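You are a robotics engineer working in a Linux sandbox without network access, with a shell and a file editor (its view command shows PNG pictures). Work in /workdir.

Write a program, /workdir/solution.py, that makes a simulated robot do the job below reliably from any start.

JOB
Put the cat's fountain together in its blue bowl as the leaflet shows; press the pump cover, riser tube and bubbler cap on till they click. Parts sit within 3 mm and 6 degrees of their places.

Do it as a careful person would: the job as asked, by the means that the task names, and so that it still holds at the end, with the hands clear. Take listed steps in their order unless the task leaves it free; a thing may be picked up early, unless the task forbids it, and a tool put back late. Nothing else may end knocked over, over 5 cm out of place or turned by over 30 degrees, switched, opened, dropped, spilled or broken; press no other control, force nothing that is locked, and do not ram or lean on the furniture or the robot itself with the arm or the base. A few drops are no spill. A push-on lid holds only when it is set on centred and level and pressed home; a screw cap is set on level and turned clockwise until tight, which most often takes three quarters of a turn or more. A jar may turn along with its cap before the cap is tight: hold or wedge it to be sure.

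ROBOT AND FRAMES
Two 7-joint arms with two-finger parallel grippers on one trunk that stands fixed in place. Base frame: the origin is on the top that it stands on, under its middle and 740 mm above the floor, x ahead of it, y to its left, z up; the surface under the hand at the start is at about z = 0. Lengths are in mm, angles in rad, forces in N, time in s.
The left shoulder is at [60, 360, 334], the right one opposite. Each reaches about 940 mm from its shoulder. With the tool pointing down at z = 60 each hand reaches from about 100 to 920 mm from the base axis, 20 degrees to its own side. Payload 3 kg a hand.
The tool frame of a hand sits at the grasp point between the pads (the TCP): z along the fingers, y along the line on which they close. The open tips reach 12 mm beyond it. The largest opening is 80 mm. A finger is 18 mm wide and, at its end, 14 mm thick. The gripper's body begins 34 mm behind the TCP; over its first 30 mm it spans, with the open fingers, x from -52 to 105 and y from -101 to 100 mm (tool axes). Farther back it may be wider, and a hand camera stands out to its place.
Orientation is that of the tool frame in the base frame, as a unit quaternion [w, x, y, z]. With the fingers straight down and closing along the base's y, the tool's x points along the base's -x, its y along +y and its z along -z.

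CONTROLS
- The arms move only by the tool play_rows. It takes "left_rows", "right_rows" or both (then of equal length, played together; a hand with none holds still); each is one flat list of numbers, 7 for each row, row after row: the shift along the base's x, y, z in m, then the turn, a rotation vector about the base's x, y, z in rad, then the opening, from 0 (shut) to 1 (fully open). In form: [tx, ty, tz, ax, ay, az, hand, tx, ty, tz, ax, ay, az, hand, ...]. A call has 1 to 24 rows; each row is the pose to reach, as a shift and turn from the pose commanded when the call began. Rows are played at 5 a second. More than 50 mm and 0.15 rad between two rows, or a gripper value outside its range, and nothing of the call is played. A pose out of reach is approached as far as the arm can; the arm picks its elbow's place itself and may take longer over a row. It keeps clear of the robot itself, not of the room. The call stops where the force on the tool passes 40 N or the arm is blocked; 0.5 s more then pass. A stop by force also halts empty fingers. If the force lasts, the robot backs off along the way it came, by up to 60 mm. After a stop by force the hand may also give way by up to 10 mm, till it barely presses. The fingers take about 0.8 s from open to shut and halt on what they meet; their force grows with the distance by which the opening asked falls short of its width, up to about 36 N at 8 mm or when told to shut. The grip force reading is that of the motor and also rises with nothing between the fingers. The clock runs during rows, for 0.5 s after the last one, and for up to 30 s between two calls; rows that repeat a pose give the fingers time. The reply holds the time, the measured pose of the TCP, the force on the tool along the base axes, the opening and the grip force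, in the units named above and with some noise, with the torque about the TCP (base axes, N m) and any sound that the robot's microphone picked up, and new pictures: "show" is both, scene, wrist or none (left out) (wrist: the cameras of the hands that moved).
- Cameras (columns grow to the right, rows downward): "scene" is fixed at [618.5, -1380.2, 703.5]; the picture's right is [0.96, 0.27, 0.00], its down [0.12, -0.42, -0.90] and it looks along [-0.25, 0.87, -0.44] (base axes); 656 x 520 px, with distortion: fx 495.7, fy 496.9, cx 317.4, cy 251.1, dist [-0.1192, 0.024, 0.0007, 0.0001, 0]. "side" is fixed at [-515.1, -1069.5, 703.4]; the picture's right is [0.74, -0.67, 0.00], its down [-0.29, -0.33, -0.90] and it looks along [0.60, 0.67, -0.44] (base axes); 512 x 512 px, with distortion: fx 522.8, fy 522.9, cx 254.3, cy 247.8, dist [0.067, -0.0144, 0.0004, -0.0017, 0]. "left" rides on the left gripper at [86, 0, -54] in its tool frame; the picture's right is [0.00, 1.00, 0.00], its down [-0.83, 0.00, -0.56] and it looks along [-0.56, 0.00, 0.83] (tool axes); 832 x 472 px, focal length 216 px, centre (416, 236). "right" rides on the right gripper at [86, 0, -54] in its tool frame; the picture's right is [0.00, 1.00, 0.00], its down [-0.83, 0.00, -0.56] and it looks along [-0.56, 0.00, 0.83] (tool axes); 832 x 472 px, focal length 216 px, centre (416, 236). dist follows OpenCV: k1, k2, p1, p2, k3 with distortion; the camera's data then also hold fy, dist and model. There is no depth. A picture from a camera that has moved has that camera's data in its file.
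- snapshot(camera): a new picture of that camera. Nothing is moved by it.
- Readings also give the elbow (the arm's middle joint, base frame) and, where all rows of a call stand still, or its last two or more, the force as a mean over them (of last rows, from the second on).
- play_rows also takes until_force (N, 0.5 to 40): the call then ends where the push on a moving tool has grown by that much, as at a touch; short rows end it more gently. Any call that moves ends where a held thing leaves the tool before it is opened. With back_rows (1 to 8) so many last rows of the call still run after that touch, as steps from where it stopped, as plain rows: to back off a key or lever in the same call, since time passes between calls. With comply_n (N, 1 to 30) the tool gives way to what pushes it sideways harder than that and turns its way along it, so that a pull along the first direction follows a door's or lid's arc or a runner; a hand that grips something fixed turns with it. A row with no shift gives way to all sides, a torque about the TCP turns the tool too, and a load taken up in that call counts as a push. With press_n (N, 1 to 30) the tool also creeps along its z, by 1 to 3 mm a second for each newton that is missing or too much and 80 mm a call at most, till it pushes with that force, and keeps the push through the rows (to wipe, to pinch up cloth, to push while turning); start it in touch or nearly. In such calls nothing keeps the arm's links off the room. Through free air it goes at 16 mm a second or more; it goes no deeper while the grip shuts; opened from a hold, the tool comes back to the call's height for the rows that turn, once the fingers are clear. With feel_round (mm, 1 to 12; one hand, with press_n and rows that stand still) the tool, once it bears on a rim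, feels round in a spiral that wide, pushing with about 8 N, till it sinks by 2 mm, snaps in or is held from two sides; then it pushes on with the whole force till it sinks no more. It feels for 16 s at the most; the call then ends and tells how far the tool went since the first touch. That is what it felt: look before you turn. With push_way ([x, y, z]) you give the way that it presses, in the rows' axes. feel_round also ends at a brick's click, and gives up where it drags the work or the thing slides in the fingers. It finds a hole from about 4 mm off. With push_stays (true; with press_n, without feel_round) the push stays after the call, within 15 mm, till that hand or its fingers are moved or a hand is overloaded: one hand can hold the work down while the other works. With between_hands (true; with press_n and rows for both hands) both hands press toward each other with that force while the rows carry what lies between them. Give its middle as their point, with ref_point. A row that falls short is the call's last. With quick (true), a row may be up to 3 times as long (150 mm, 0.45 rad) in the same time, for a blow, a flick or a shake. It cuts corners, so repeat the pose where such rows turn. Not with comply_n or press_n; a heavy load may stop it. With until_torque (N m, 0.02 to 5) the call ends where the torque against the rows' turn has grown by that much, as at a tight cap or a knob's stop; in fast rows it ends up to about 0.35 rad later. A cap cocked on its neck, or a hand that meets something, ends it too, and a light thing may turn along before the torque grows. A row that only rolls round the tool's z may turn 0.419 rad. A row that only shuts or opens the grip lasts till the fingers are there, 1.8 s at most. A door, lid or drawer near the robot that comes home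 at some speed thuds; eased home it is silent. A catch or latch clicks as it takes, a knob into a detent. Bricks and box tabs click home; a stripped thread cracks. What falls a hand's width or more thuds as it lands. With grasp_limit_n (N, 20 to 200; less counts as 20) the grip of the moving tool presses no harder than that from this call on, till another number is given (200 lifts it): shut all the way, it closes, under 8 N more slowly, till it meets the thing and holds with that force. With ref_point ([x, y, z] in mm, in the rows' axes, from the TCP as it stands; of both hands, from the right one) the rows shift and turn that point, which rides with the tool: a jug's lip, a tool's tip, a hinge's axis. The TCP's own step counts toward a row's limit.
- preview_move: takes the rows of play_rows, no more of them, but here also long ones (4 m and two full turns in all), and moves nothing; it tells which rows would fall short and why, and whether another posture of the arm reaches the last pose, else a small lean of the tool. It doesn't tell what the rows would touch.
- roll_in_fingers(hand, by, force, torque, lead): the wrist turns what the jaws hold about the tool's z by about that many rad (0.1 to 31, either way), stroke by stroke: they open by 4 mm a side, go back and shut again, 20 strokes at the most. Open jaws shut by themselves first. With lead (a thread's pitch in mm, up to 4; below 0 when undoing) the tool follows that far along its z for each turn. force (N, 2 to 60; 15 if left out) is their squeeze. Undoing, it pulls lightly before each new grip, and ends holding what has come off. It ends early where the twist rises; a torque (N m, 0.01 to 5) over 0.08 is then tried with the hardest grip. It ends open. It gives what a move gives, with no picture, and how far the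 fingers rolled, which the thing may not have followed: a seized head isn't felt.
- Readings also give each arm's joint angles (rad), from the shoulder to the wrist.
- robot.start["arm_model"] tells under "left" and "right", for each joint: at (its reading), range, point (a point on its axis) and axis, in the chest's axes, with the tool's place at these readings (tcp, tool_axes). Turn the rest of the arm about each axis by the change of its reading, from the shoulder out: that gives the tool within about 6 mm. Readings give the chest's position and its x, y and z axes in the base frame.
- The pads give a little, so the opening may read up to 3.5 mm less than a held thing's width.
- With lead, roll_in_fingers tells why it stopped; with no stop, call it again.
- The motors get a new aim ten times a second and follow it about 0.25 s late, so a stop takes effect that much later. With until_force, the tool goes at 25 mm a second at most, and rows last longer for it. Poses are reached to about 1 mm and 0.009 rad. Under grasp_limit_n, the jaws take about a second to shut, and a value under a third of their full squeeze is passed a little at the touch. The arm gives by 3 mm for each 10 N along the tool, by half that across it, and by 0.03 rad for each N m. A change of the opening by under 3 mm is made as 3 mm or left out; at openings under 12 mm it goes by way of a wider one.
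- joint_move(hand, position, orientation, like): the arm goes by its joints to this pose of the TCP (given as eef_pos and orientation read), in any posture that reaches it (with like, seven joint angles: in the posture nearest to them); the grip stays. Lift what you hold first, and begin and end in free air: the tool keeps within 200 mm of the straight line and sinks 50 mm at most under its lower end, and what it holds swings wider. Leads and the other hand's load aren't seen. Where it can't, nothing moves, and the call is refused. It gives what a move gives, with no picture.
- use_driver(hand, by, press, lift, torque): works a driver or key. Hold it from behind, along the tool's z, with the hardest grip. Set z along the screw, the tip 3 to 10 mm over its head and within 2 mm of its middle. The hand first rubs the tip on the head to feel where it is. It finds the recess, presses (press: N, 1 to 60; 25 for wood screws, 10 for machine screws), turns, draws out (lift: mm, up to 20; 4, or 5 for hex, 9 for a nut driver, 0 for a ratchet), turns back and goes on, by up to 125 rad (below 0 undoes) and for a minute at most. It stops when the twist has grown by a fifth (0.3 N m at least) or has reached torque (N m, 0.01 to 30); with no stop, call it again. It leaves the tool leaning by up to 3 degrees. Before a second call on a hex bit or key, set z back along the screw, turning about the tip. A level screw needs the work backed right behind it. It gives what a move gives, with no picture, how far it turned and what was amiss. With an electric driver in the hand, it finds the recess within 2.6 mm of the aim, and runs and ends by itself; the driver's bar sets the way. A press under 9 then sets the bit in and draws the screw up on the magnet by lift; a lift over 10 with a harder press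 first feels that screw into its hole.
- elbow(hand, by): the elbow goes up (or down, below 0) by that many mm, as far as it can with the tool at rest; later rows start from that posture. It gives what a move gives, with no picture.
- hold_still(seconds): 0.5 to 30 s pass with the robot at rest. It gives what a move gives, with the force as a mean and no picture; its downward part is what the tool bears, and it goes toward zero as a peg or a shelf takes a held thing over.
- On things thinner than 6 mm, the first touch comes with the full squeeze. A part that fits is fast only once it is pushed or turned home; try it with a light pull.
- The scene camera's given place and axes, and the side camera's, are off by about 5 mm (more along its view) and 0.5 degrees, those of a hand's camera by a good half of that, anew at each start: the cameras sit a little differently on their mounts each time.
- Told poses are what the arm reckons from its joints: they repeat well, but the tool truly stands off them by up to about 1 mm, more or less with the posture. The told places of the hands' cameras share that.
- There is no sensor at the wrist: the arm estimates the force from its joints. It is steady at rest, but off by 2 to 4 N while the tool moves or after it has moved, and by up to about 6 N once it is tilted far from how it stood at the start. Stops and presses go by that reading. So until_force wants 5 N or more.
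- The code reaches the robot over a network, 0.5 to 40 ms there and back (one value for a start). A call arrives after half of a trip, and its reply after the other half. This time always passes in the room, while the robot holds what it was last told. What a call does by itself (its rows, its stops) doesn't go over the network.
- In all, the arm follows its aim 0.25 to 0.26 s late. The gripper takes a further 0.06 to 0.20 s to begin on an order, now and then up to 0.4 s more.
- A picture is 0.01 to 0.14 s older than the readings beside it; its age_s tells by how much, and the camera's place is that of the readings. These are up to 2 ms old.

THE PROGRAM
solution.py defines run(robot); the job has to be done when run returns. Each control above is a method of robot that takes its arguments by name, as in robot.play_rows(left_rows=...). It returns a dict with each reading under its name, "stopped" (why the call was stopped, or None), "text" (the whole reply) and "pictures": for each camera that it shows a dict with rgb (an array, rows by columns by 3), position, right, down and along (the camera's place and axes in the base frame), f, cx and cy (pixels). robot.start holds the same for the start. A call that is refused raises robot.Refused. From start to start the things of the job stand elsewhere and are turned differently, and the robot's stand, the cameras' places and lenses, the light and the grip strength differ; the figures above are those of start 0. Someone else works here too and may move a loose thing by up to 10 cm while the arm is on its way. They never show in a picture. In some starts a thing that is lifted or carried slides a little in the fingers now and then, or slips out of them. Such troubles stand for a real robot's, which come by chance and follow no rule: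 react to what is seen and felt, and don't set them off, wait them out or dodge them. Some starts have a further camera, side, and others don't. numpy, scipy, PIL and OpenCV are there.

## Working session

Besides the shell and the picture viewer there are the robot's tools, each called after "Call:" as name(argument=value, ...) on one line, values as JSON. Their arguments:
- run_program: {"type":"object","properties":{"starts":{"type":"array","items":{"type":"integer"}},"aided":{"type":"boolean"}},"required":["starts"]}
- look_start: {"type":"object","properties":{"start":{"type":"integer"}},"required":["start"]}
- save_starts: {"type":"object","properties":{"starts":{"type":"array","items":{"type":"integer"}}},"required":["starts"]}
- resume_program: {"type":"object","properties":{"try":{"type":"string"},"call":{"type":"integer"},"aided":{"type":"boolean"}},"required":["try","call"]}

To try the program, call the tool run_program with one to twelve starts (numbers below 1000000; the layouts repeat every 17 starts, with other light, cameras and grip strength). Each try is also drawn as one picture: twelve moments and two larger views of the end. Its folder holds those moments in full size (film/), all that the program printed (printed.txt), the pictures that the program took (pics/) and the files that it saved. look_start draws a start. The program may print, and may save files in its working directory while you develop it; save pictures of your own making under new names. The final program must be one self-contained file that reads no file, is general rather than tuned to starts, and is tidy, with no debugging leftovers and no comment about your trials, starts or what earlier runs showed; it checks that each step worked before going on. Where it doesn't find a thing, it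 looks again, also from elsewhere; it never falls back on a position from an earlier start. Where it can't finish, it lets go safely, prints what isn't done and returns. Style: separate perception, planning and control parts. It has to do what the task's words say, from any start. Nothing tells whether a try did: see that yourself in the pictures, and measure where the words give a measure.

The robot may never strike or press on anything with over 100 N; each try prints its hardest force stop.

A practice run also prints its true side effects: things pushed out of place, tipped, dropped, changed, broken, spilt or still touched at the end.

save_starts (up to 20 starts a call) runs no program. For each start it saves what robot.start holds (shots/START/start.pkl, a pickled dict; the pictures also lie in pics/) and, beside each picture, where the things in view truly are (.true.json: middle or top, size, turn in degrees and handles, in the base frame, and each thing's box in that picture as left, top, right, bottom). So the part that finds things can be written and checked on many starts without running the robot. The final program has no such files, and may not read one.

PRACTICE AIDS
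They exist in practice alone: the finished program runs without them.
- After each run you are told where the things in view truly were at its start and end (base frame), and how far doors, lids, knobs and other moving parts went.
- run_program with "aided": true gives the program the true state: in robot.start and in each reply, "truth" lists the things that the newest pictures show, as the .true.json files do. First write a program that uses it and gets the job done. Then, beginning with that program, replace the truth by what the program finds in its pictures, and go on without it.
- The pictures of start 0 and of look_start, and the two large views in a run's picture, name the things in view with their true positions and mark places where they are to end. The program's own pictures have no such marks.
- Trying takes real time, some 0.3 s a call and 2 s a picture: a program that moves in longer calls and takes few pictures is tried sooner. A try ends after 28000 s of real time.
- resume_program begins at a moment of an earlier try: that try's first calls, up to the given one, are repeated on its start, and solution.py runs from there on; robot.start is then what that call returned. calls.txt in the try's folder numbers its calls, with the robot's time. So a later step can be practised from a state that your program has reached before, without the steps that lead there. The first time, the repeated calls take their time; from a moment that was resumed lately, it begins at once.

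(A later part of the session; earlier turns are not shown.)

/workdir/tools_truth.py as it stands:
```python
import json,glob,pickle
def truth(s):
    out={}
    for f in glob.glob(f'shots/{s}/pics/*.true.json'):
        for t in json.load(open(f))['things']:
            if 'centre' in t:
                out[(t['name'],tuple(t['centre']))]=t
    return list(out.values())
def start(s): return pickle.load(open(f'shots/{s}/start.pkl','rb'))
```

View /workdir/pics/all_scene.png

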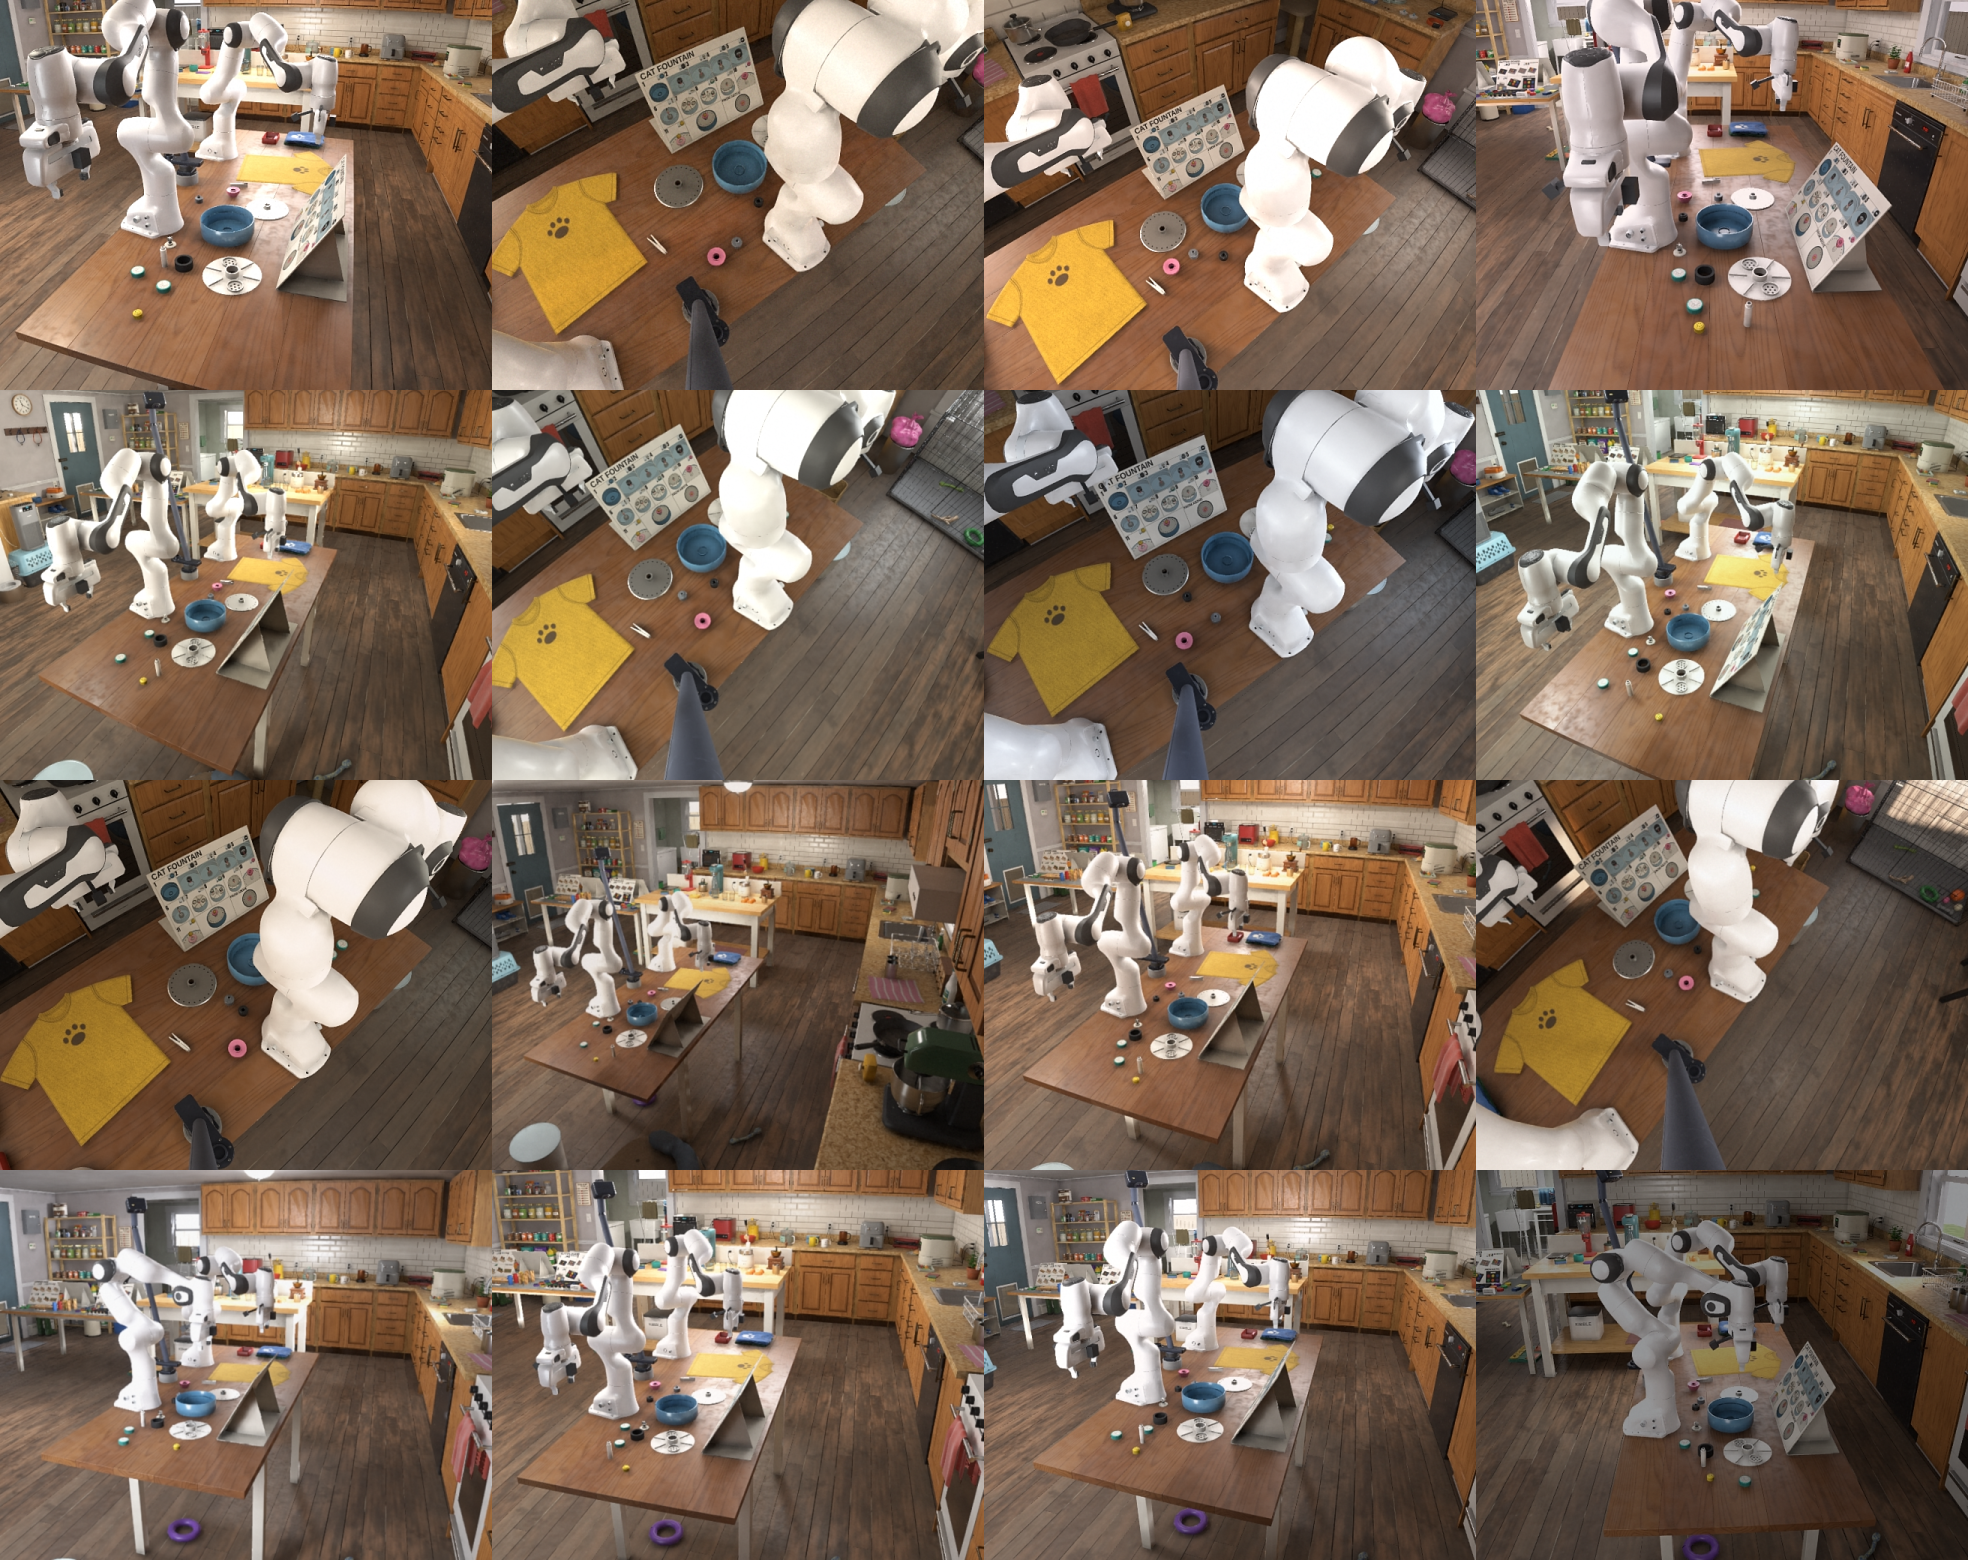

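```bash
cd /workdir; cat > solution.py <<'E'
import numpy as np, cv2
from scipy.spatial.transform import Rotation as Rot

DOWN = Rot.from_quat([0,1,0,0])
def q2r(q): return Rot.from_quat([q[1],q[2],q[3],q[0]])
def r2q(r):
    x,y,z,w=r.as_quat(); return [float(w),float(x),float(y),float(z)]
def ori(yaw,pitch=0):
    return Rot.from_euler('z',yaw,degrees=True)*Rot.from_euler('y',-pitch,degrees=True)*DOWN

def run(robot):
    st=robot.start
    def jm(hand,p,R,name):
        try:
            r=robot.joint_move(hand=hand,position=[float(v) for v in p],orientation=r2q(R))
            print(name,r['text'])
            s=robot.snapshot(camera=hand)
            cv2.imwrite(name+'.png',s['pictures'][hand]['rgb'][:,:,::-1])
        except robot.Refused as e:
            print(name,'refused',e)
    jm('left',[450,150,350],ori(0),'l0')
    jm('right',[330,-600,330],ori(0),'r0')
    jm('right',[450,-380,230],ori(0,25),'r1')
    jm('right',[500,-480,230],ori(0,25),'r2')
    jm('right',[500,-280,230],ori(0,25),'r3')
    jm('right',[450,-280,140],ori(0,25),'r4')
    jm('right',[450,-480,140],ori(0,25),'r5')
E
```

```text
(no output)
```

Call:
run_program(starts=[0], aided=true)

```text
start 0: the program ran to its end; ended at 12 s after 14 calls; force stops 0; side effects: none; picture: runs/002_start0/film.png
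truly, at the start (base frame, mm): fountain bowl middle [295.0, -346.0, 30.0], turned -91.0 degrees; pump motor middle [240.0, -209.0, 11.0], turned -78.0 degrees; impeller middle [137.0, -472.0, 18.0], turned -126.0 degrees; foam sleeve middle [225.0, -563.0, 13.0], turned -90.0 degrees; filter holder middle [375.0, -560.0, 11.0], turned -65.0 degrees; charcoal cartridge middle [109.0, -635.0, 8.0], turned -129.0 degrees; charcoal cartridge middle [209.0, -671.0, 8.0], turned -80.0 degrees; drinking disc middle [393.0, -149.0, 11.0], turned -91.0 degrees; spout cup middle [235.0, -74.0, 14.0], turned -115.0 degrees; pump cover middle [119.0, -163.0, 15.0], turned -65.0 degrees; riser tube middle [167.0, -575.0, 35.0], turned -64.0 degrees; bubbler cap middle [191.0, -785.0, 8.0], turned -108.0 degrees; fountain leaflet middle [605.0, -379.0, 133.0], turned -90.0 degrees; white clothespin middle [235.0, 15.0, 8.0], turned 14.0 degrees; yellow t-shirt middle [416.0, 261.0, 2.0], its own corners (two of the hem, then the upper outer ends) [[166.0, 398.0, 2.0], [207.0, 67.0, 2.0], [561.0, 24.0, 3.0], [499.0, 525.0, 3.0]], the middle of its top edge [617.0, 285.0, 2.0], 100% lying open
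truly, at the end (base frame, mm): fountain bowl middle [295.0, -346.0, 30.0], turned -91.0 degrees; impeller middle [137.0, -472.0, 18.0], turned -126.0 degrees; foam sleeve middle [225.0, -563.0, 13.0], turned -90.0 degrees; filter holder middle [375.0, -560.0, 11.0], turned -65.0 degrees; charcoal cartridge middle [109.0, -635.0, 8.0], turned -129.0 degrees; charcoal cartridge middle [209.0, -671.0, 8.0], turned -80.0 degrees; drinking disc middle [393.0, -149.0, 11.0], turned -91.0 degrees; spout cup middle [235.0, -74.0, 14.0], turned -115.0 degrees; pump cover middle [119.0, -163.0, 15.0], turned -65.0 degrees; riser tube middle [167.0, -575.0, 35.0], turned -64.0 degrees; bubbler cap middle [191.0, -785.0, 8.0], turned -108.0 degrees; fountain leaflet middle [605.0, -379.0, 133.0], turned -90.0 degrees; impeller stand middle [137.0, -472.0, 6.0], turned -126.0 degrees; yellow t-shirt middle [416.0, 261.0, 2.0], its own corners (two of the hem, then the upper outer ends) [[166.0, 398.0, 2.0], [207.0, 67.0, 2.0], [561.0, 24.0, 3.0], [499.0, 525.0, 3.0]], the middle of its top edge [617.0, 285.0, 2.0], 100% lying open; white clothespin middle [235.0, 15.0, 8.0], turned 14.0 degrees
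0.977, 0.001]
right_force: [0.2, 1.7, 1.9]
right_wrist_torque: [-0.09, 0.02, -0.13]
right_grip_width: 80.1
right_gripper_force: 0.1
right_joint angles: [-0.944, -0.271, 0.773, 2.705, 0.927, 0.318, -0.995]
right_elbow: [89.9, -303.9, 654.0]
chest position: [-0.0, -0.1, 333.9]
chest axes: [[1.0, 0.0, 0.0], [0.0, 1.0, 0.0], [0.0, 0.0, 1.0]]
r3 time: 8.4
left_eef_pos: [449.6, 150.3, 350.4]
left_orientation: [0.0, 0.0, 1.0, 0.0]
left_force: [2.0, 0.5, -0.6]
left_wrist_torque: [-0.14, 0.21, -0.14]
left_grip_width: 80.1
left_gripper_force: 0.1
left_joint angles: [0.435, -0.332, 0.056, 2.377, 0.021, 1.096, 0.478]
left_elbow: [35.0, 365.9, 660.1]
right_eef_pos: [499.6, -280.1, 229.8]
right_orientation: [0.215, 0.0, 0.977, 0.0]
right_force: [-0.9, 2.1, 0.5]
right_wrist_torque: [-0.1, -0.23, -0.28]
right_grip_width: 80.1
right_gripper_force: 0.2
right_joint angles: [-0.754, -0.428, 1.119, 2.744, 0.895, 0.276, -0.424]
right_elbow: [39.1, -239.2, 637.2]
chest position: [-0.0, 0.0, 333.9]
chest axes: [[1.0, 0.0001, 0.0], [-0.0001, 1.0, 0.0], [0.0, 0.0, 1.0]]
r4 time: 10.3
left_eef_pos: [449.7, 150.0, 350.5]
left_orientation: [0.0, 0.0, 1.0, 0.0]
left_force: [1.9, 0.6, -0.7]
left_wrist_torque: [-0.15, 0.2, -0.14]
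left_grip_width: 80.1
left_gripper_force: 0.0
left_joint angles: [0.435, -0.332, 0.056, 2.375, 0.021, 1.096, 0.478]
left_elbow: [35.9, 365.9, 660.2]
right_eef_pos: [449.8, -280.7, 140.1]
right_orientation: [0.216, 0.001, 0.976, 0.0]
right_force: [0.1, 2.0, 1.1]
right_wrist_torque: [0.02, -0.13, -0.2]
right_grip_width: 80.1
right_gripper_force: 0.0
right_joint angles: [-1.042, -1.009, 1.658, 2.787, 1.827, 0.696, -0.885]
right_elbow: [-5.9, -84.0, 496.0]
chest position: [-0.0, 0.0, 333.9]
chest axes: [[1.0, 0.0, 0.0], [0.0, 1.0, 0.0], [0.0, 0.0, 1.0]]
r5 time: 12.1
left_eef_pos: [449.8, 149.8, 350.5]
left_orientation: [0.0, 0.0, 1.0, 0.0]
left_force: [1.9, 0.5, -0.7]
left_wrist_torque: [-0.15, 0.18, -0.14]
left_grip_width: 80.1
left_gripper_force: 0.1
left_joint angles: [0.435, -0.33, 0.056, 2.375, 0.021, 1.096, 0.478]
left_elbow: [35.9, 365.9, 660.2]
right_eef_pos: [450.3, -480.5, 140.2]
right_orientation: [0.217, 0.002, 0.976, 0.001]
right_force: [-1.3, 1.4, 0.3]
right_wrist_torque: [-0.05, -0.14, -0.05]
right_grip_width: 80.1
right_gripper_force: 0.1
right_joint angles: [-1.655, -0.948, 1.578, 2.766, 1.85, 0.901, -1.513]
right_elbow: [164.2, -111.0, 518.1]
chest position: [-0.0, 0.0, 333.9]
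chest axes: [[1.0, -0.0001, 0.0], [0.0001, 1.0, 0.0], [0.0, 0.0, 1.0]]
```

```bash
cd /workdir; ls -R runs/002_start0 | head -70; cat runs/002_start0/calls.txt | cut -c1-200; python3 -c "
import cv2,numpy as np,glob
fs=[glob.glob(f'runs/002_start0/**/{n}.png',recursive=True)[0] for n in ['r0','r1','r2','r3','r4','r5']]
ims=[cv2.imread(f)[::-1,::-1] for f in fs]
cv2.imwrite('pics/a.png',np.vstack([np.hstack(ims[i*2:i*2+2]) for i in range(3)]))
"
```

```text
runs/002_start0:
calls.txt
film
film.png
l0.png
pics
printed.txt
r0.png
r1.png
r2.png
r3.png
r4.png
r5.png
solution.py

runs/002_start0/film:
00_0s.png
01_0s.png
02_5s.png
03_5s.png
04_5s.png
05_5s.png
06_12s.png
07_12s.png
08_12s.png
09_12s.png
10_12s.png
11_12s.png

runs/002_start0/pics:
000_left.json
000_left.png
000_right.json
000_right.png
000_scene.json
000_scene.png
000_side.json
000_side.png
002_left.json
002_left.png
004_right.json
004_right.png
007_right.json
007_right.png
009_right.json
009_right.png
011_right.json
011_right.png
013_right.json
013_right.png
016_right.json
016_right.png
1 1.8 s joint_move
2 1.8 s snapshot
3 3.4 s joint_move
4 3.4 s snapshot
5 5.4 s joint_move
6 5.4 s snapshot
7 6.9 s joint_move
8 6.9 s snapshot
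9 8.4 s joint_move
10 8.4 s snapshot
11 10.3 s joint_move
12 10.3 s snapshot
13 12.1 s joint_move
14 12.1 s snapshot
```

View /workdir/pics/a.png

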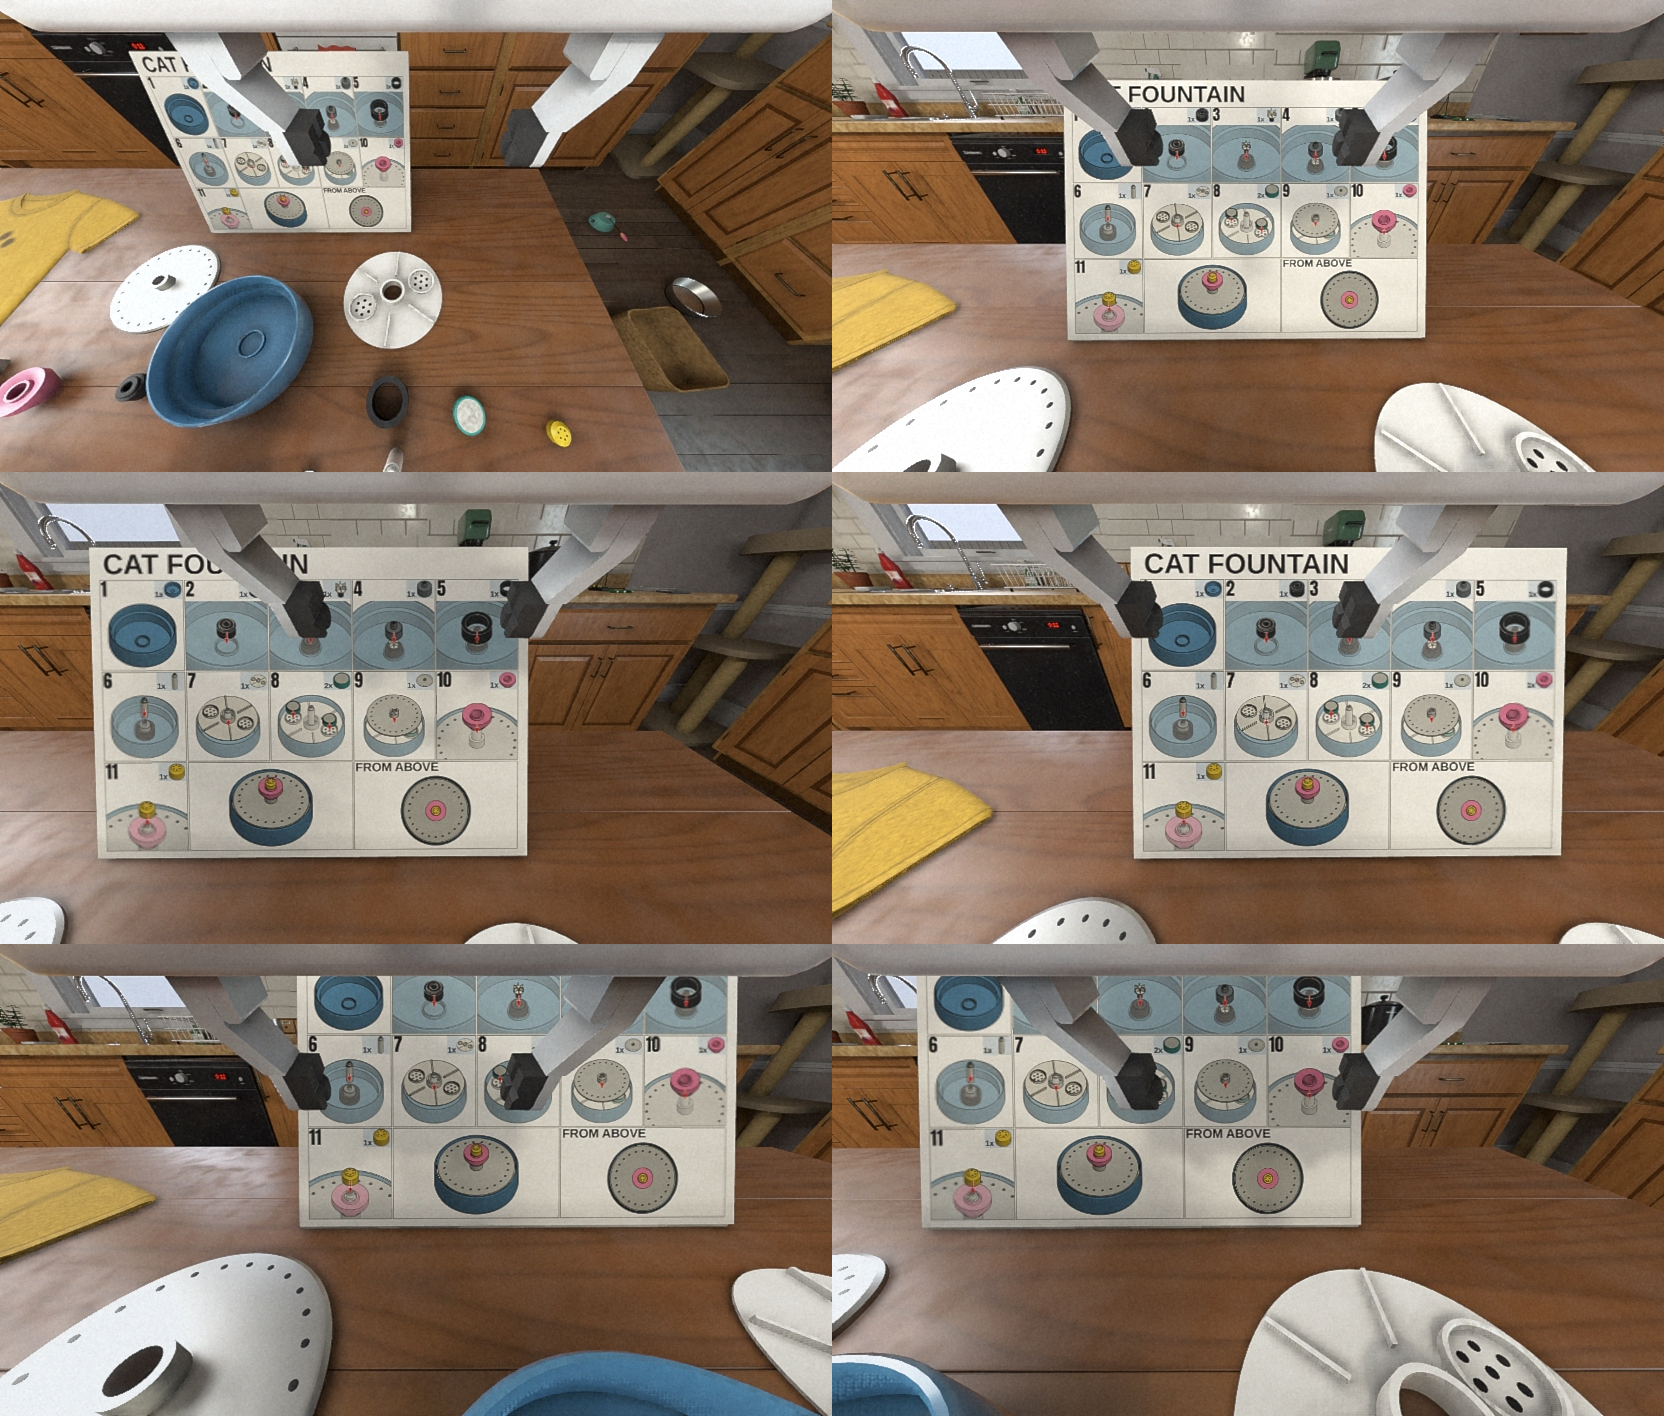

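```bash
cd /workdir; python3 -c "
import cv2,numpy as np,glob
im=cv2.imread('runs/002_start0/r3.png')[::-1,::-1][70:390,295:740]
cv2.imwrite('pics/a.png',cv2.resize(im,None,fx=4,fy=4,interpolation=cv2.INTER_CUBIC))
"
```

```text
(no output)
```

View /workdir/pics/a.png

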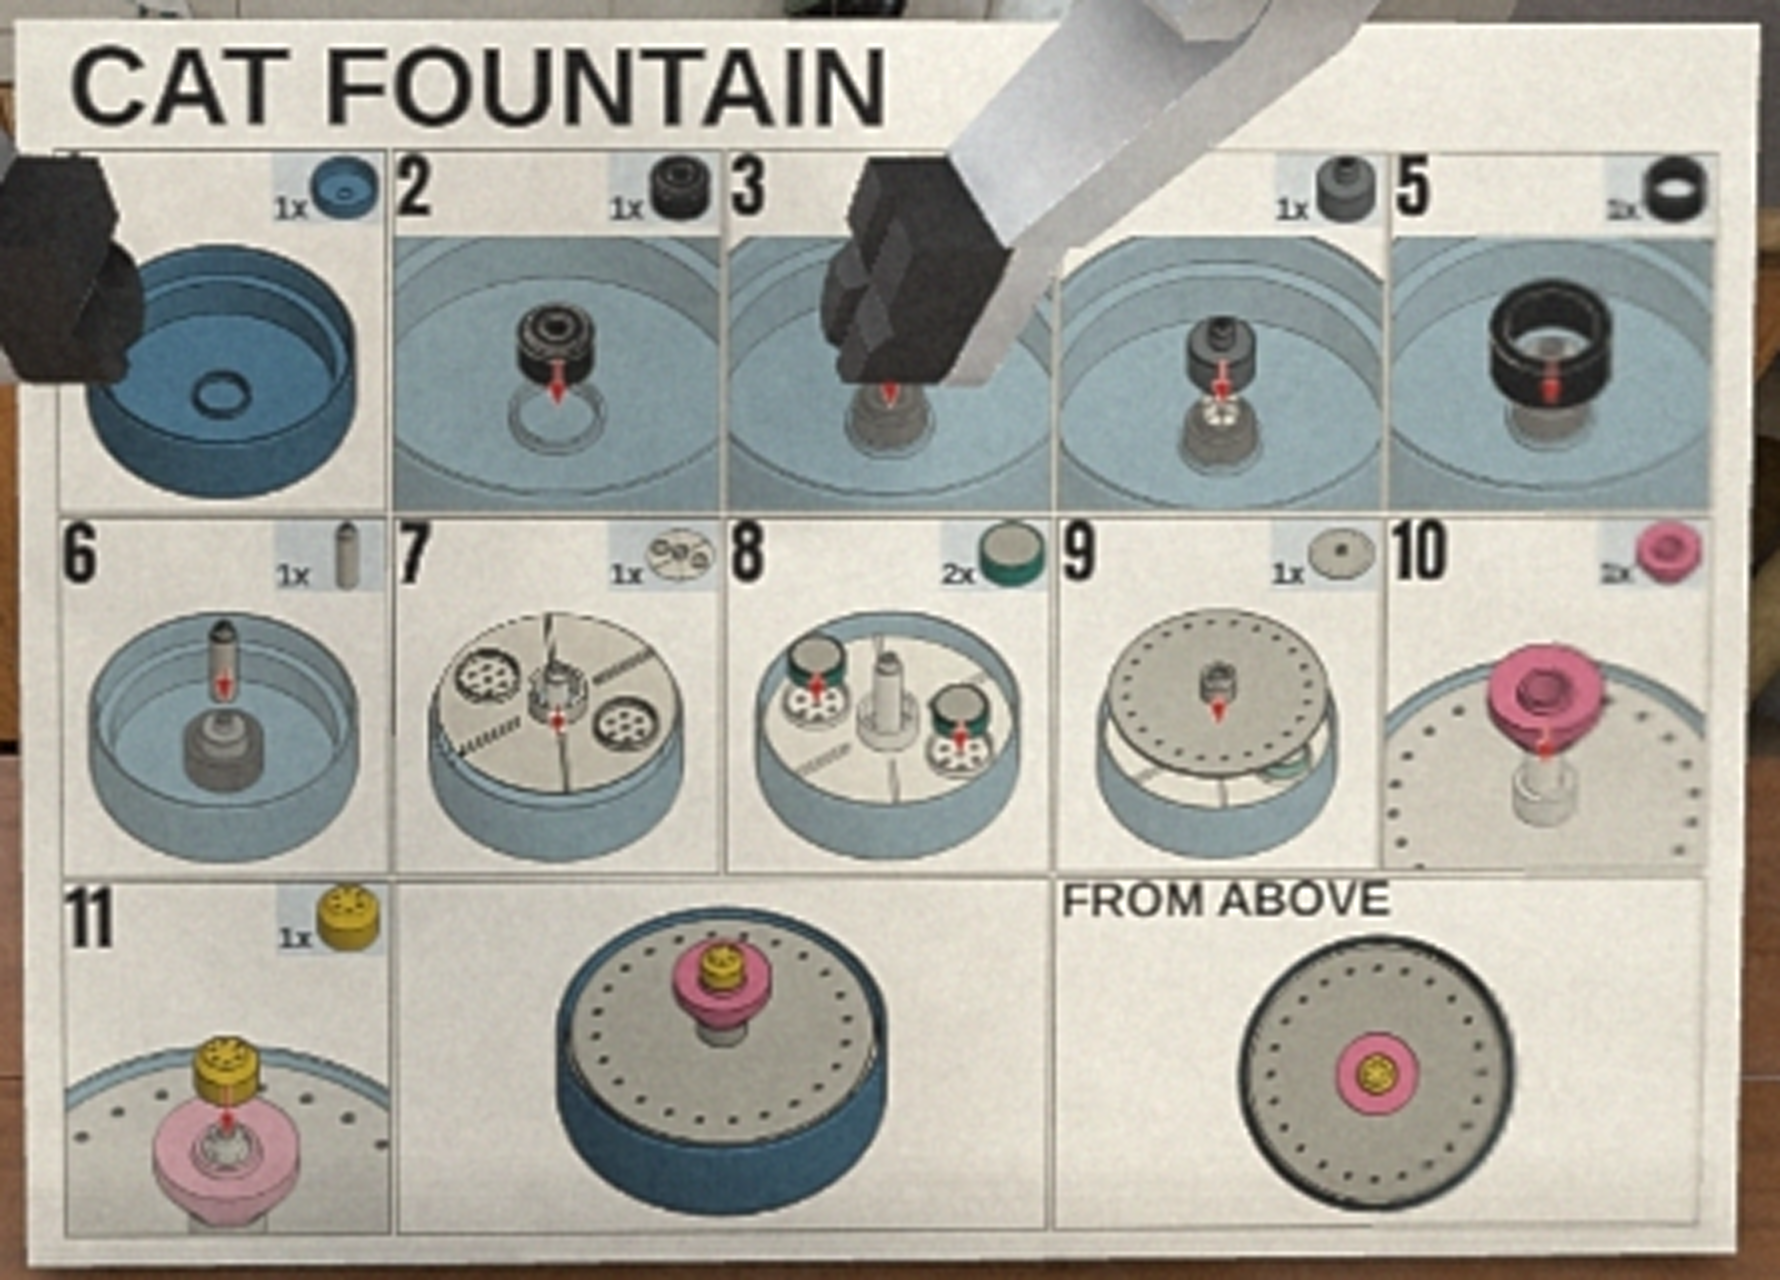

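View /workdir/runs/002_start0/film.png

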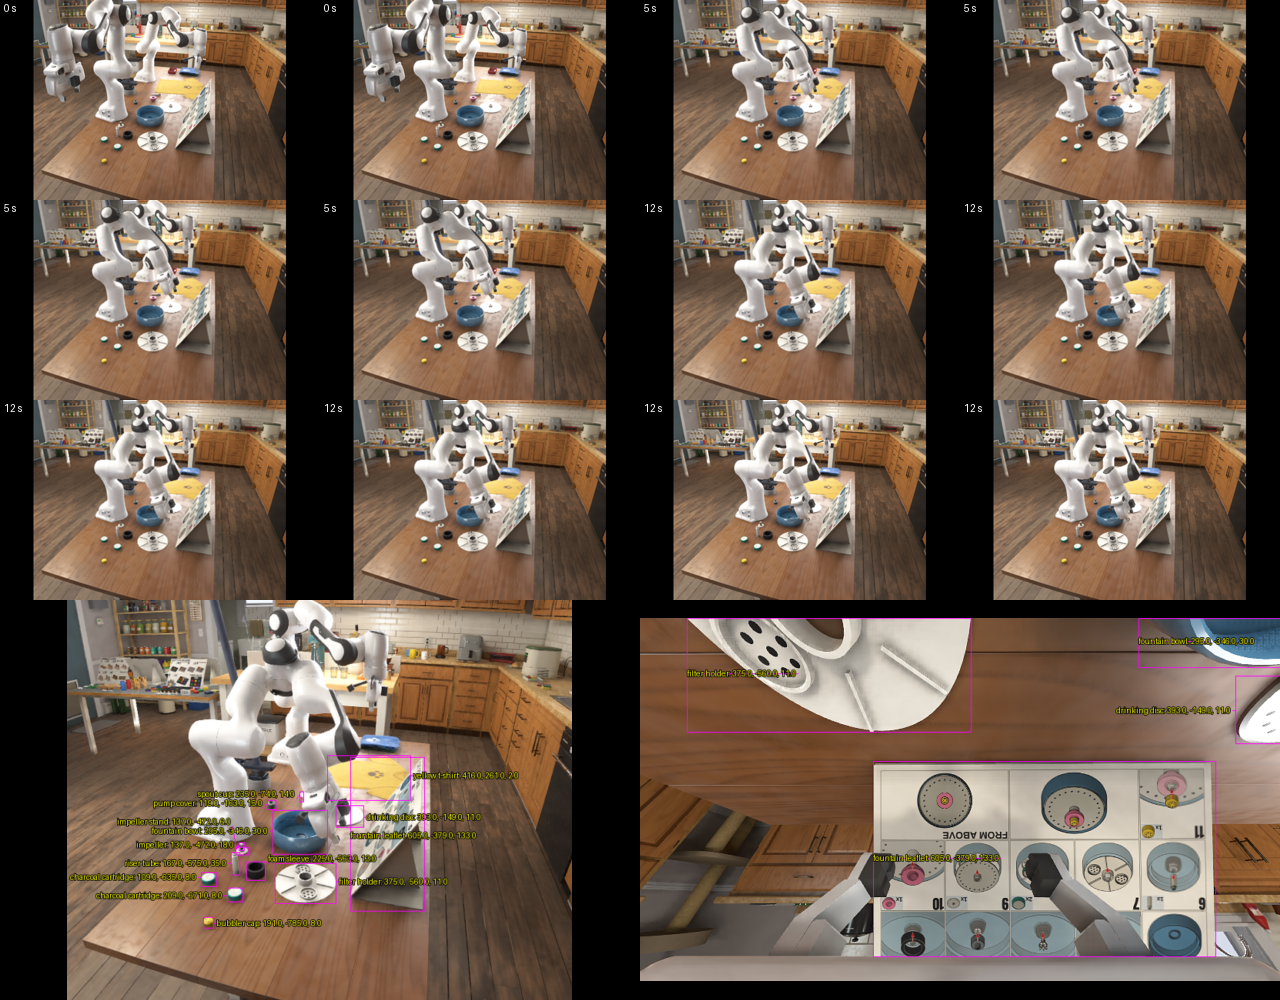

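```bash
cd /workdir
cat > kin.py <<'E'
import numpy as np
from scipy.spatial.transform import Rotation as Rot
def rod(a,t):
    K=np.array([[0,-a[2],a[1]],[a[2],0,-a[0]],[-a[1],a[0],0]])
    return np.eye(3)+np.sin(t)*K+(1-np.cos(t))*K@K
class Arm:
    def __init__(s,m,chest):
        s.at=np.array(m['at']); s.rng=np.array(m['range']); s.pt=np.array(m['point'])+chest; s.ax=np.array(m['axis']); s.ax/=np.linalg.norm(s.ax,axis=1)[:,None]
        s.tcp=np.array(m['tcp'])+chest; s.R=np.array(m['tool_axes']).T
    def fk(s,q):
        R=np.eye(3); t=np.zeros(3); P=[];A=[]
        for i in range(7):
            P.append(R@s.pt[i]+t); A.append(R@s.ax[i])
            Ri=rod(s.ax[i],q[i]-s.at[i]); ti=s.pt[i]-Ri@s.pt[i]
            t=R@ti+t; R=R@Ri
        return R@s.tcp+t,R@s.R,np.array(P),np.array(A)
    def ik(s,p,R,q0,it=80,m=0.0):
        q=np.array(q0,float)
        for _ in range(it):
            x,Rx,P,A=s.fk(q)
            e=np.r_[(p-x)/300,Rot.from_matrix(R@Rx.T).as_rotvec()]
            if np.abs(e).max()<1e-4: return q
            J=np.vstack([np.cross(A,x-P).T/300,A.T])
            free=np.ones(7,bool)
            for k in range(3):
                Jf=J*free
                dq=Jf.T@np.linalg.solve(Jf@Jf.T+1e-4*np.eye(6),e)
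                bad=((q<=s.rng[:,0]+m+1e-9)&(dq<0))|((q>=s.rng[:,1]-m-1e-9)&(dq>0))
                if not bad.any(): break
                free&=~bad
            dq*=min(1,0.4/np.abs(dq).max())
            q=np.clip(q+dq,s.rng[:,0]+m,s.rng[:,1]-m)
        return None
E
python3 -c "
from tools_truth import *
from kin import *
np.set_printoptions(precision=3,suppress=True,linewidth=150)
d=start(0)
for h in ['left','right']:
    a=Arm(d['arm_model'][h],np.array(d['chest position']))
    for q in ([0,0,0,0,0,0,0],):
        x,R,P,A=a.fk(np.array(q,float)); print(h,x,R,np.c_[P,A],sep='\n')
a=Arm(d['arm_model']['right'],np.array(d['chest position']))
print(a.fk([-1.655, -0.948, 1.578, 2.766, 1.85, 0.901, -1.513])[:2])
import numpy as np
for s in range(17):
    o=[]
    for t in sorted(truth(s),key=lambda t:t['name']):
        if t['name'] in('fountain bowl','impeller','pump motor','pump cover','spout cup','charcoal cartridge','foam sleeve','riser tube'):
            c=t['centre']; o.append('%s R%d L%d'%(t['name'].split()[-1][:5],np.hypot(c[0]-60,c[1]+360),np.hypot(c[0]-60,c[1]-360)))
    print(s,'; '.join(o))
"
```

```text
left
[ -27.961  359.986 1240.856]
[[ 1.  0.  0.]
 [-0.  1. -0.]
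 [-0.  0.  1.]]
[[  60.     360.     333.9      0.       0.      -1.   ]
 [  60.     360.     333.9      0.       1.       0.   ]
 [  59.946  359.956  649.972    0.       0.      -1.   ]
 [ 142.481  360.001  649.902    0.       1.       0.   ]
 [  59.964  360.022 1033.898    0.       0.      -1.   ]
 [  59.964  360.022 1033.898    0.       1.       0.   ]
 [ -28.041  360.041 1140.856   -0.       0.      -1.   ]]
right
[ -28.113 -359.877 1241.003]
[[ 1.  0. -0.]
 [-0.  1.  0.]
 [ 0. -0.  1.]]
[[  60.    -360.     333.9      0.       0.       1.   ]
 [  60.    -360.     333.9     -0.       1.       0.   ]
 [  59.971 -360.004  649.986   -0.       0.       1.   ]
 [ 142.448 -360.038  649.946    0.       1.      -0.   ]
 [  59.879 -359.963 1033.999   -0.       0.       1.   ]
 [  59.879 -359.963 1033.999    0.       1.      -0.   ]
 [ -28.074 -359.899 1141.002   -0.       0.       1.   ]]
(array([ 450.736, -480.526,  140.34 ]), array([[-0.905,  0.003,  0.425],
       [ 0.004,  1.   ,  0.001],
       [-0.425,  0.002, -0.905]]))
0 cartr R279 L996; cartr R344 L1041; sleev R261 L937; bowl R235 L744; impel R135 L835; cover R205 L526; motor R234 L596; tube R240 L941; cup R335 L467
1 cartr R306 L1012; cartr R404 L1103; sleev R240 L913; bowl R250 L752; impel R128 L821; cover R171 L554; motor R116 L699; tube R235 L938; cup R247 L476
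2 cartr R274 L986; cartr R472 L1176; sleev R223 L914; bowl R257 L795; impel R136 L823; cover R250 L587; motor R149 L644; tube R389 L1082; cup R315 L509
3 cartr R220 L923; cartr R344 L1042; sleev R261 L937; bowl R223 L742; impel R127 L817; cover R313 L524; motor R123 L632; tube R451 L1115; cup R235 L504
4 cartr R208 L913; cartr R374 L1087; sleev R265 L944; bowl R250 L752; impel R107 L793; cover R261 L551; motor R251 L617; tube R448 L1111; cup R330 L459
5 cartr R317 L1007; cartr R372 L1076; sleev R242 L931; bowl R250 L752; impel R159 L854; cover R252 L557; motor R141 L656; tube R512 L1136; cup R209 L518
6 cartr R210 L921; cartr R384 L1092; sleev R267 L951; bowl R251 L752; impel R171 L860; cover R191 L558; motor R293 L553; tube R490 L1125; cup R304 L433
7 cartr R183 L888; cartr R351 L1067; sleev R266 L947; bowl R250 L752; impel R136 L805; cover R241 L557; motor R152 L602; tube R387 L1078; cup R251 L473
8 cartr R406 L1118; cartr R341 L1052; sleev R268 L971; bowl R265 L847; impel R193 L892; cover R202 L679; motor R144 L675; tube R423 L1119; cup R159 L568
9 cartr R169 L886; cartr R380 L1089; sleev R239 L924; bowl R250 L752; impel R110 L805; cover R150 L592; motor R202 L579; tube R488 L1134; cup R313 L466
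10 cartr R294 L996; cartr R405 L1100; sleev R244 L929; bowl R295 L766; impel R157 L844; cover R253 L569; motor R129 L618; tube R474 L1138; cup R248 L497
11 cartr R243 L958; cartr R380 L1088; sleev R289 L978; bowl R276 L803; impel R190 L869; cover R225 L587; motor R138 L724; tube R459 L1143; cup R165 L580
12 cartr R305 L1017; cartr R407 L1116; sleev R261 L937; bowl R252 L749; impel R182 L851; motor R135 L665; tube R245 L947; cup R288 L448
13 cartr R174 L876; cartr R301 L1002; sleev R261 L937; bowl R254 L752; impel R205 L862; cover R295 L504; motor R138 L614; tube R387 L1093; cup R249 L479
14 cartr R302 L1000; cartr R343 L1061; sleev R234 L917; bowl R250 L752; impel R107 L780; cover R218 L577; motor R132 L633; tube R373 L1071; cup R262 L465
15 cartr R176 L875; cartr R472 L1132; sleev R261 L937; bowl R270 L754; impel R139 L765; cover R233 L567; motor R178 L615; tube R313 L1004; cup R324 L439
16 cartr R222 L925; cartr R325 L1033; sleev R261 L937; bowl R250 L752; impel R106 L779; cover R301 L524; motor R117 L679; tube R352 L1042; cup R228 L516
```

```bash
cd /workdir; cat > kin2.py <<'E'
import numpy as np
def Rz(t):
    t=np.asarray(t,float);c,s=np.cos(t),np.sin(t);o=np.zeros_like(t)
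    return np.stack([c,-s,o,s,c,o,o,o,o+1],-1).reshape(t.shape+(3,3))
def Ry(t):
    t=np.asarray(t,float);c,s=np.cos(t),np.sin(t);o=np.zeros_like(t)
    return np.stack([c,o,s,o,o+1,o,-s,o,c],-1).reshape(t.shape+(3,3))
UP=np.array([82.5,0,316.]);FORE=np.array([-82.5,0,384.]);HAND=np.array([-88.,0,207.])
RNG=np.array([[-2.86234, 2.86234], [-1.72788, 1.72788], [-2.86234, 2.86234], [0.10472, 3.03687], [-2.86234, 2.86234], [-0.57596, 3.12414], [-3.64774, 2.07694]])
SH={'right':np.array([60,-360,334.]),'left':np.array([60,360,334.])}
SG={'right':np.ones(7),'left':np.array([-1,1,-1,1,-1,1,-1.])}
def T(R): return np.swapaxes(R,-1,-2)
def frames(h,q):
    q=np.asarray(q)*SG[h]; S=SH[h]
    R1=Rz(q[...,0]);R2=R1@Ry(q[...,1]);R3=R2@Rz(q[...,2]);R4=R3@Ry(q[...,3]);R5=R4@Rz(q[...,4]);R6=R5@Ry(q[...,5]);R7=R6@Rz(q[...,6])
    E=S+R3@UP;W=E+R4@FORE;P=W+R6@HAND;S=S+0*E
    return [(R1,S),(R2,S),(R3,E),(R4,E),(R5,W),(R6,W),(R7,P)]
def ik(h,p,R,q7=None):
    if q7 is None: q7=np.linspace(*RNG[6],200)
    a7=q7*SG[h][6]
    R6=R@Rz(-a7);W=p-R6@HAND;v=SH[h]-W;v6=np.einsum('nji,nj->ni',R6,v)
    l1,l2=np.linalg.norm(UP),np.linalg.norm(FORE)
    c=((v**2).sum(1)-l1**2-l2**2)/(2*l1*l2)
    out=[]
    with np.errstate(invalid='ignore'):
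        q4=np.arccos(c)+np.arctan2(82.5,316)+np.arctan2(82.5,384)
        v4=-(Ry(-q4)@UP+FORE)
        r=np.hypot(v6[:,0],v6[:,2]);b=np.arctan2(-v6[:,0],v6[:,2])
        for s in(1,-1):
            q6=(b+s*np.arccos(v4[:,2]/r)+1.5)%(2*np.pi)-1.5
            v5=np.einsum('nij,nj->ni',Ry(q6),v6)
            q5=(np.arctan2(v4[:,1],v4[:,0])-np.arctan2(v5[:,1],v5[:,0])+np.pi)%(2*np.pi)-np.pi
            R3=R6@Ry(-q6)@Rz(-q5)@Ry(-q4)
            for t in(1,-1):
                q2=t*np.arccos(R3[:,2,2]);q1=np.arctan2(t*R3[:,1,2],t*R3[:,0,2]);q3=np.arctan2(t*R3[:,2,1],-t*R3[:,2,0])
                out.append(np.c_[q1,q2,q3,q4,q5,q6,a7]*SG[h])
    Q=np.vstack(out)
    return Q[((Q>=RNG[:,0])&(Q<=RNG[:,1])).all(1)]
def ori(yaw,pitch=0):
    return Rz(np.radians(yaw))@Ry(np.radians(-pitch))@np.diag([-1.,1,-1])
E
python3 -c "
from kin2 import *
np.set_printoptions(precision=2,suppress=True,linewidth=150)
print(frames('right',[-1.655, -0.948, 1.578, 2.766, 1.85, 0.901, -1.513])[-1])
print(frames('left',[0.435, -0.33, 0.056, 2.375, 0.021, 1.096, 0.478])[-1])
for z in (25,120):
  for r in (105,130,160,190,220,250,280,310):
    Q=np.vstack([ik('right',np.array([60+r,-360,z]),ori(y)) for y in (0,180)])
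    if len(Q)==0: print(r,'none');continue
    m=np.minimum(Q-RNG[:,0],RNG[:,1]-Q)[:,:6].min(1)
    i=m.argmax();F=frames('right',Q[i])
    print(z,r,len(Q),m[i].round(2),Q[i],F[2][1].round(),F[4][1].round(), 'min|q5|',np.abs(Q[:,4]).min().round(2))
"
```

```text
(array([[-0.91,  0.  ,  0.42],
       [ 0.  ,  1.  ,  0.  ],
       [-0.42,  0.  , -0.91]]), array([ 450.64, -480.55,  140.39]))
(array([[-1.,  0., -0.],
       [ 0.,  1., -0.],
       [ 0., -0., -1.]]), array([449.82, 149.32, 350.54]))
105 none
25 130 86 0.06 [ 0.36  0.24 -0.11  2.98  2.8   0.08 -2.55] [ 209. -314.  621.] [ 263. -311.  232.] min|q5| 2.51
25 160 181 0.14 [-0.27  0.26  0.04  2.9  -2.72  0.02 -0.66] [ 217. -400.  618.] [ 290. -414.  232.] min|q5| 2.2
25 190 244 0.21 [-0.16  0.29 -0.06  2.82 -2.64 -0.03 -0.71] [ 226. -392.  613.] [ 317. -418.  232.] min|q5| 1.96
25 220 335 0.29 [-0.04  0.32 -0.16  2.74 -2.56 -0.09 -0.77] [ 237. -381.  608.] [ 343. -421.  232.] min|q5| 1.19
25 250 481 0.37 [ 0.08  0.36 -0.27  2.66 -2.48 -0.16 -0.83] [ 248. -367.  601.] [ 369. -425.  232.] min|q5| 0.85
25 280 450 0.35 [-0.17  0.42  0.33  2.56  2.51 -0.23  0.75] [ 261. -367.  591.] [ 404. -300.  232.] min|q5| 0.01
25 310 417 0.29 [ 0.21  0.47 -0.35  2.45 -2.57 -0.29 -0.66] [ 273. -342.  581.] [ 440. -414.  232.] min|q5| 0.01
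105 none
120 130 8 0.0 [-2.59  0.26  2.75  3.04  2.86 -0.36  0.44] [  71. -390.  659.] [ 270. -323.  327.] min|q5| 2.85
120 160 168 0.09 [-2.28  0.21  2.45  2.95  2.78 -0.37  0.52] [  98. -396.  656.] [ 296. -316.  327.] min|q5| 2.32
120 190 208 0.17 [ 1.89  0.19 -2.06  2.87 -2.69 -0.4  -0.6 ] [ 122. -316.  652.] [ 323. -410.  327.] min|q5| 2.16
120 220 186 0.15 [-1.52  0.17  1.67  2.77  2.71 -0.42  0.55] [ 145. -403.  647.] [ 355. -314.  327.] min|q5| 2.2
120 250 156 0.13 [-1.14  0.18  1.27  2.67  2.73 -0.45  0.49] [ 166. -401.  640.] [ 387. -318.  327.] min|q5| 2.27
120 280 198 0.1 [-0.84  0.21  0.95  2.57  2.76 -0.48 -2.7 ] [ 186. -399.  633.] [ 419. -322.  327.] min|q5| 0.92
120 310 314 0.16 [ 1.96  1.44 -1.56  2.87  1.55  1.44 -0.91] [ 19. -39. 374.] [ 316. -290.  327.] min|q5| 0.01
```

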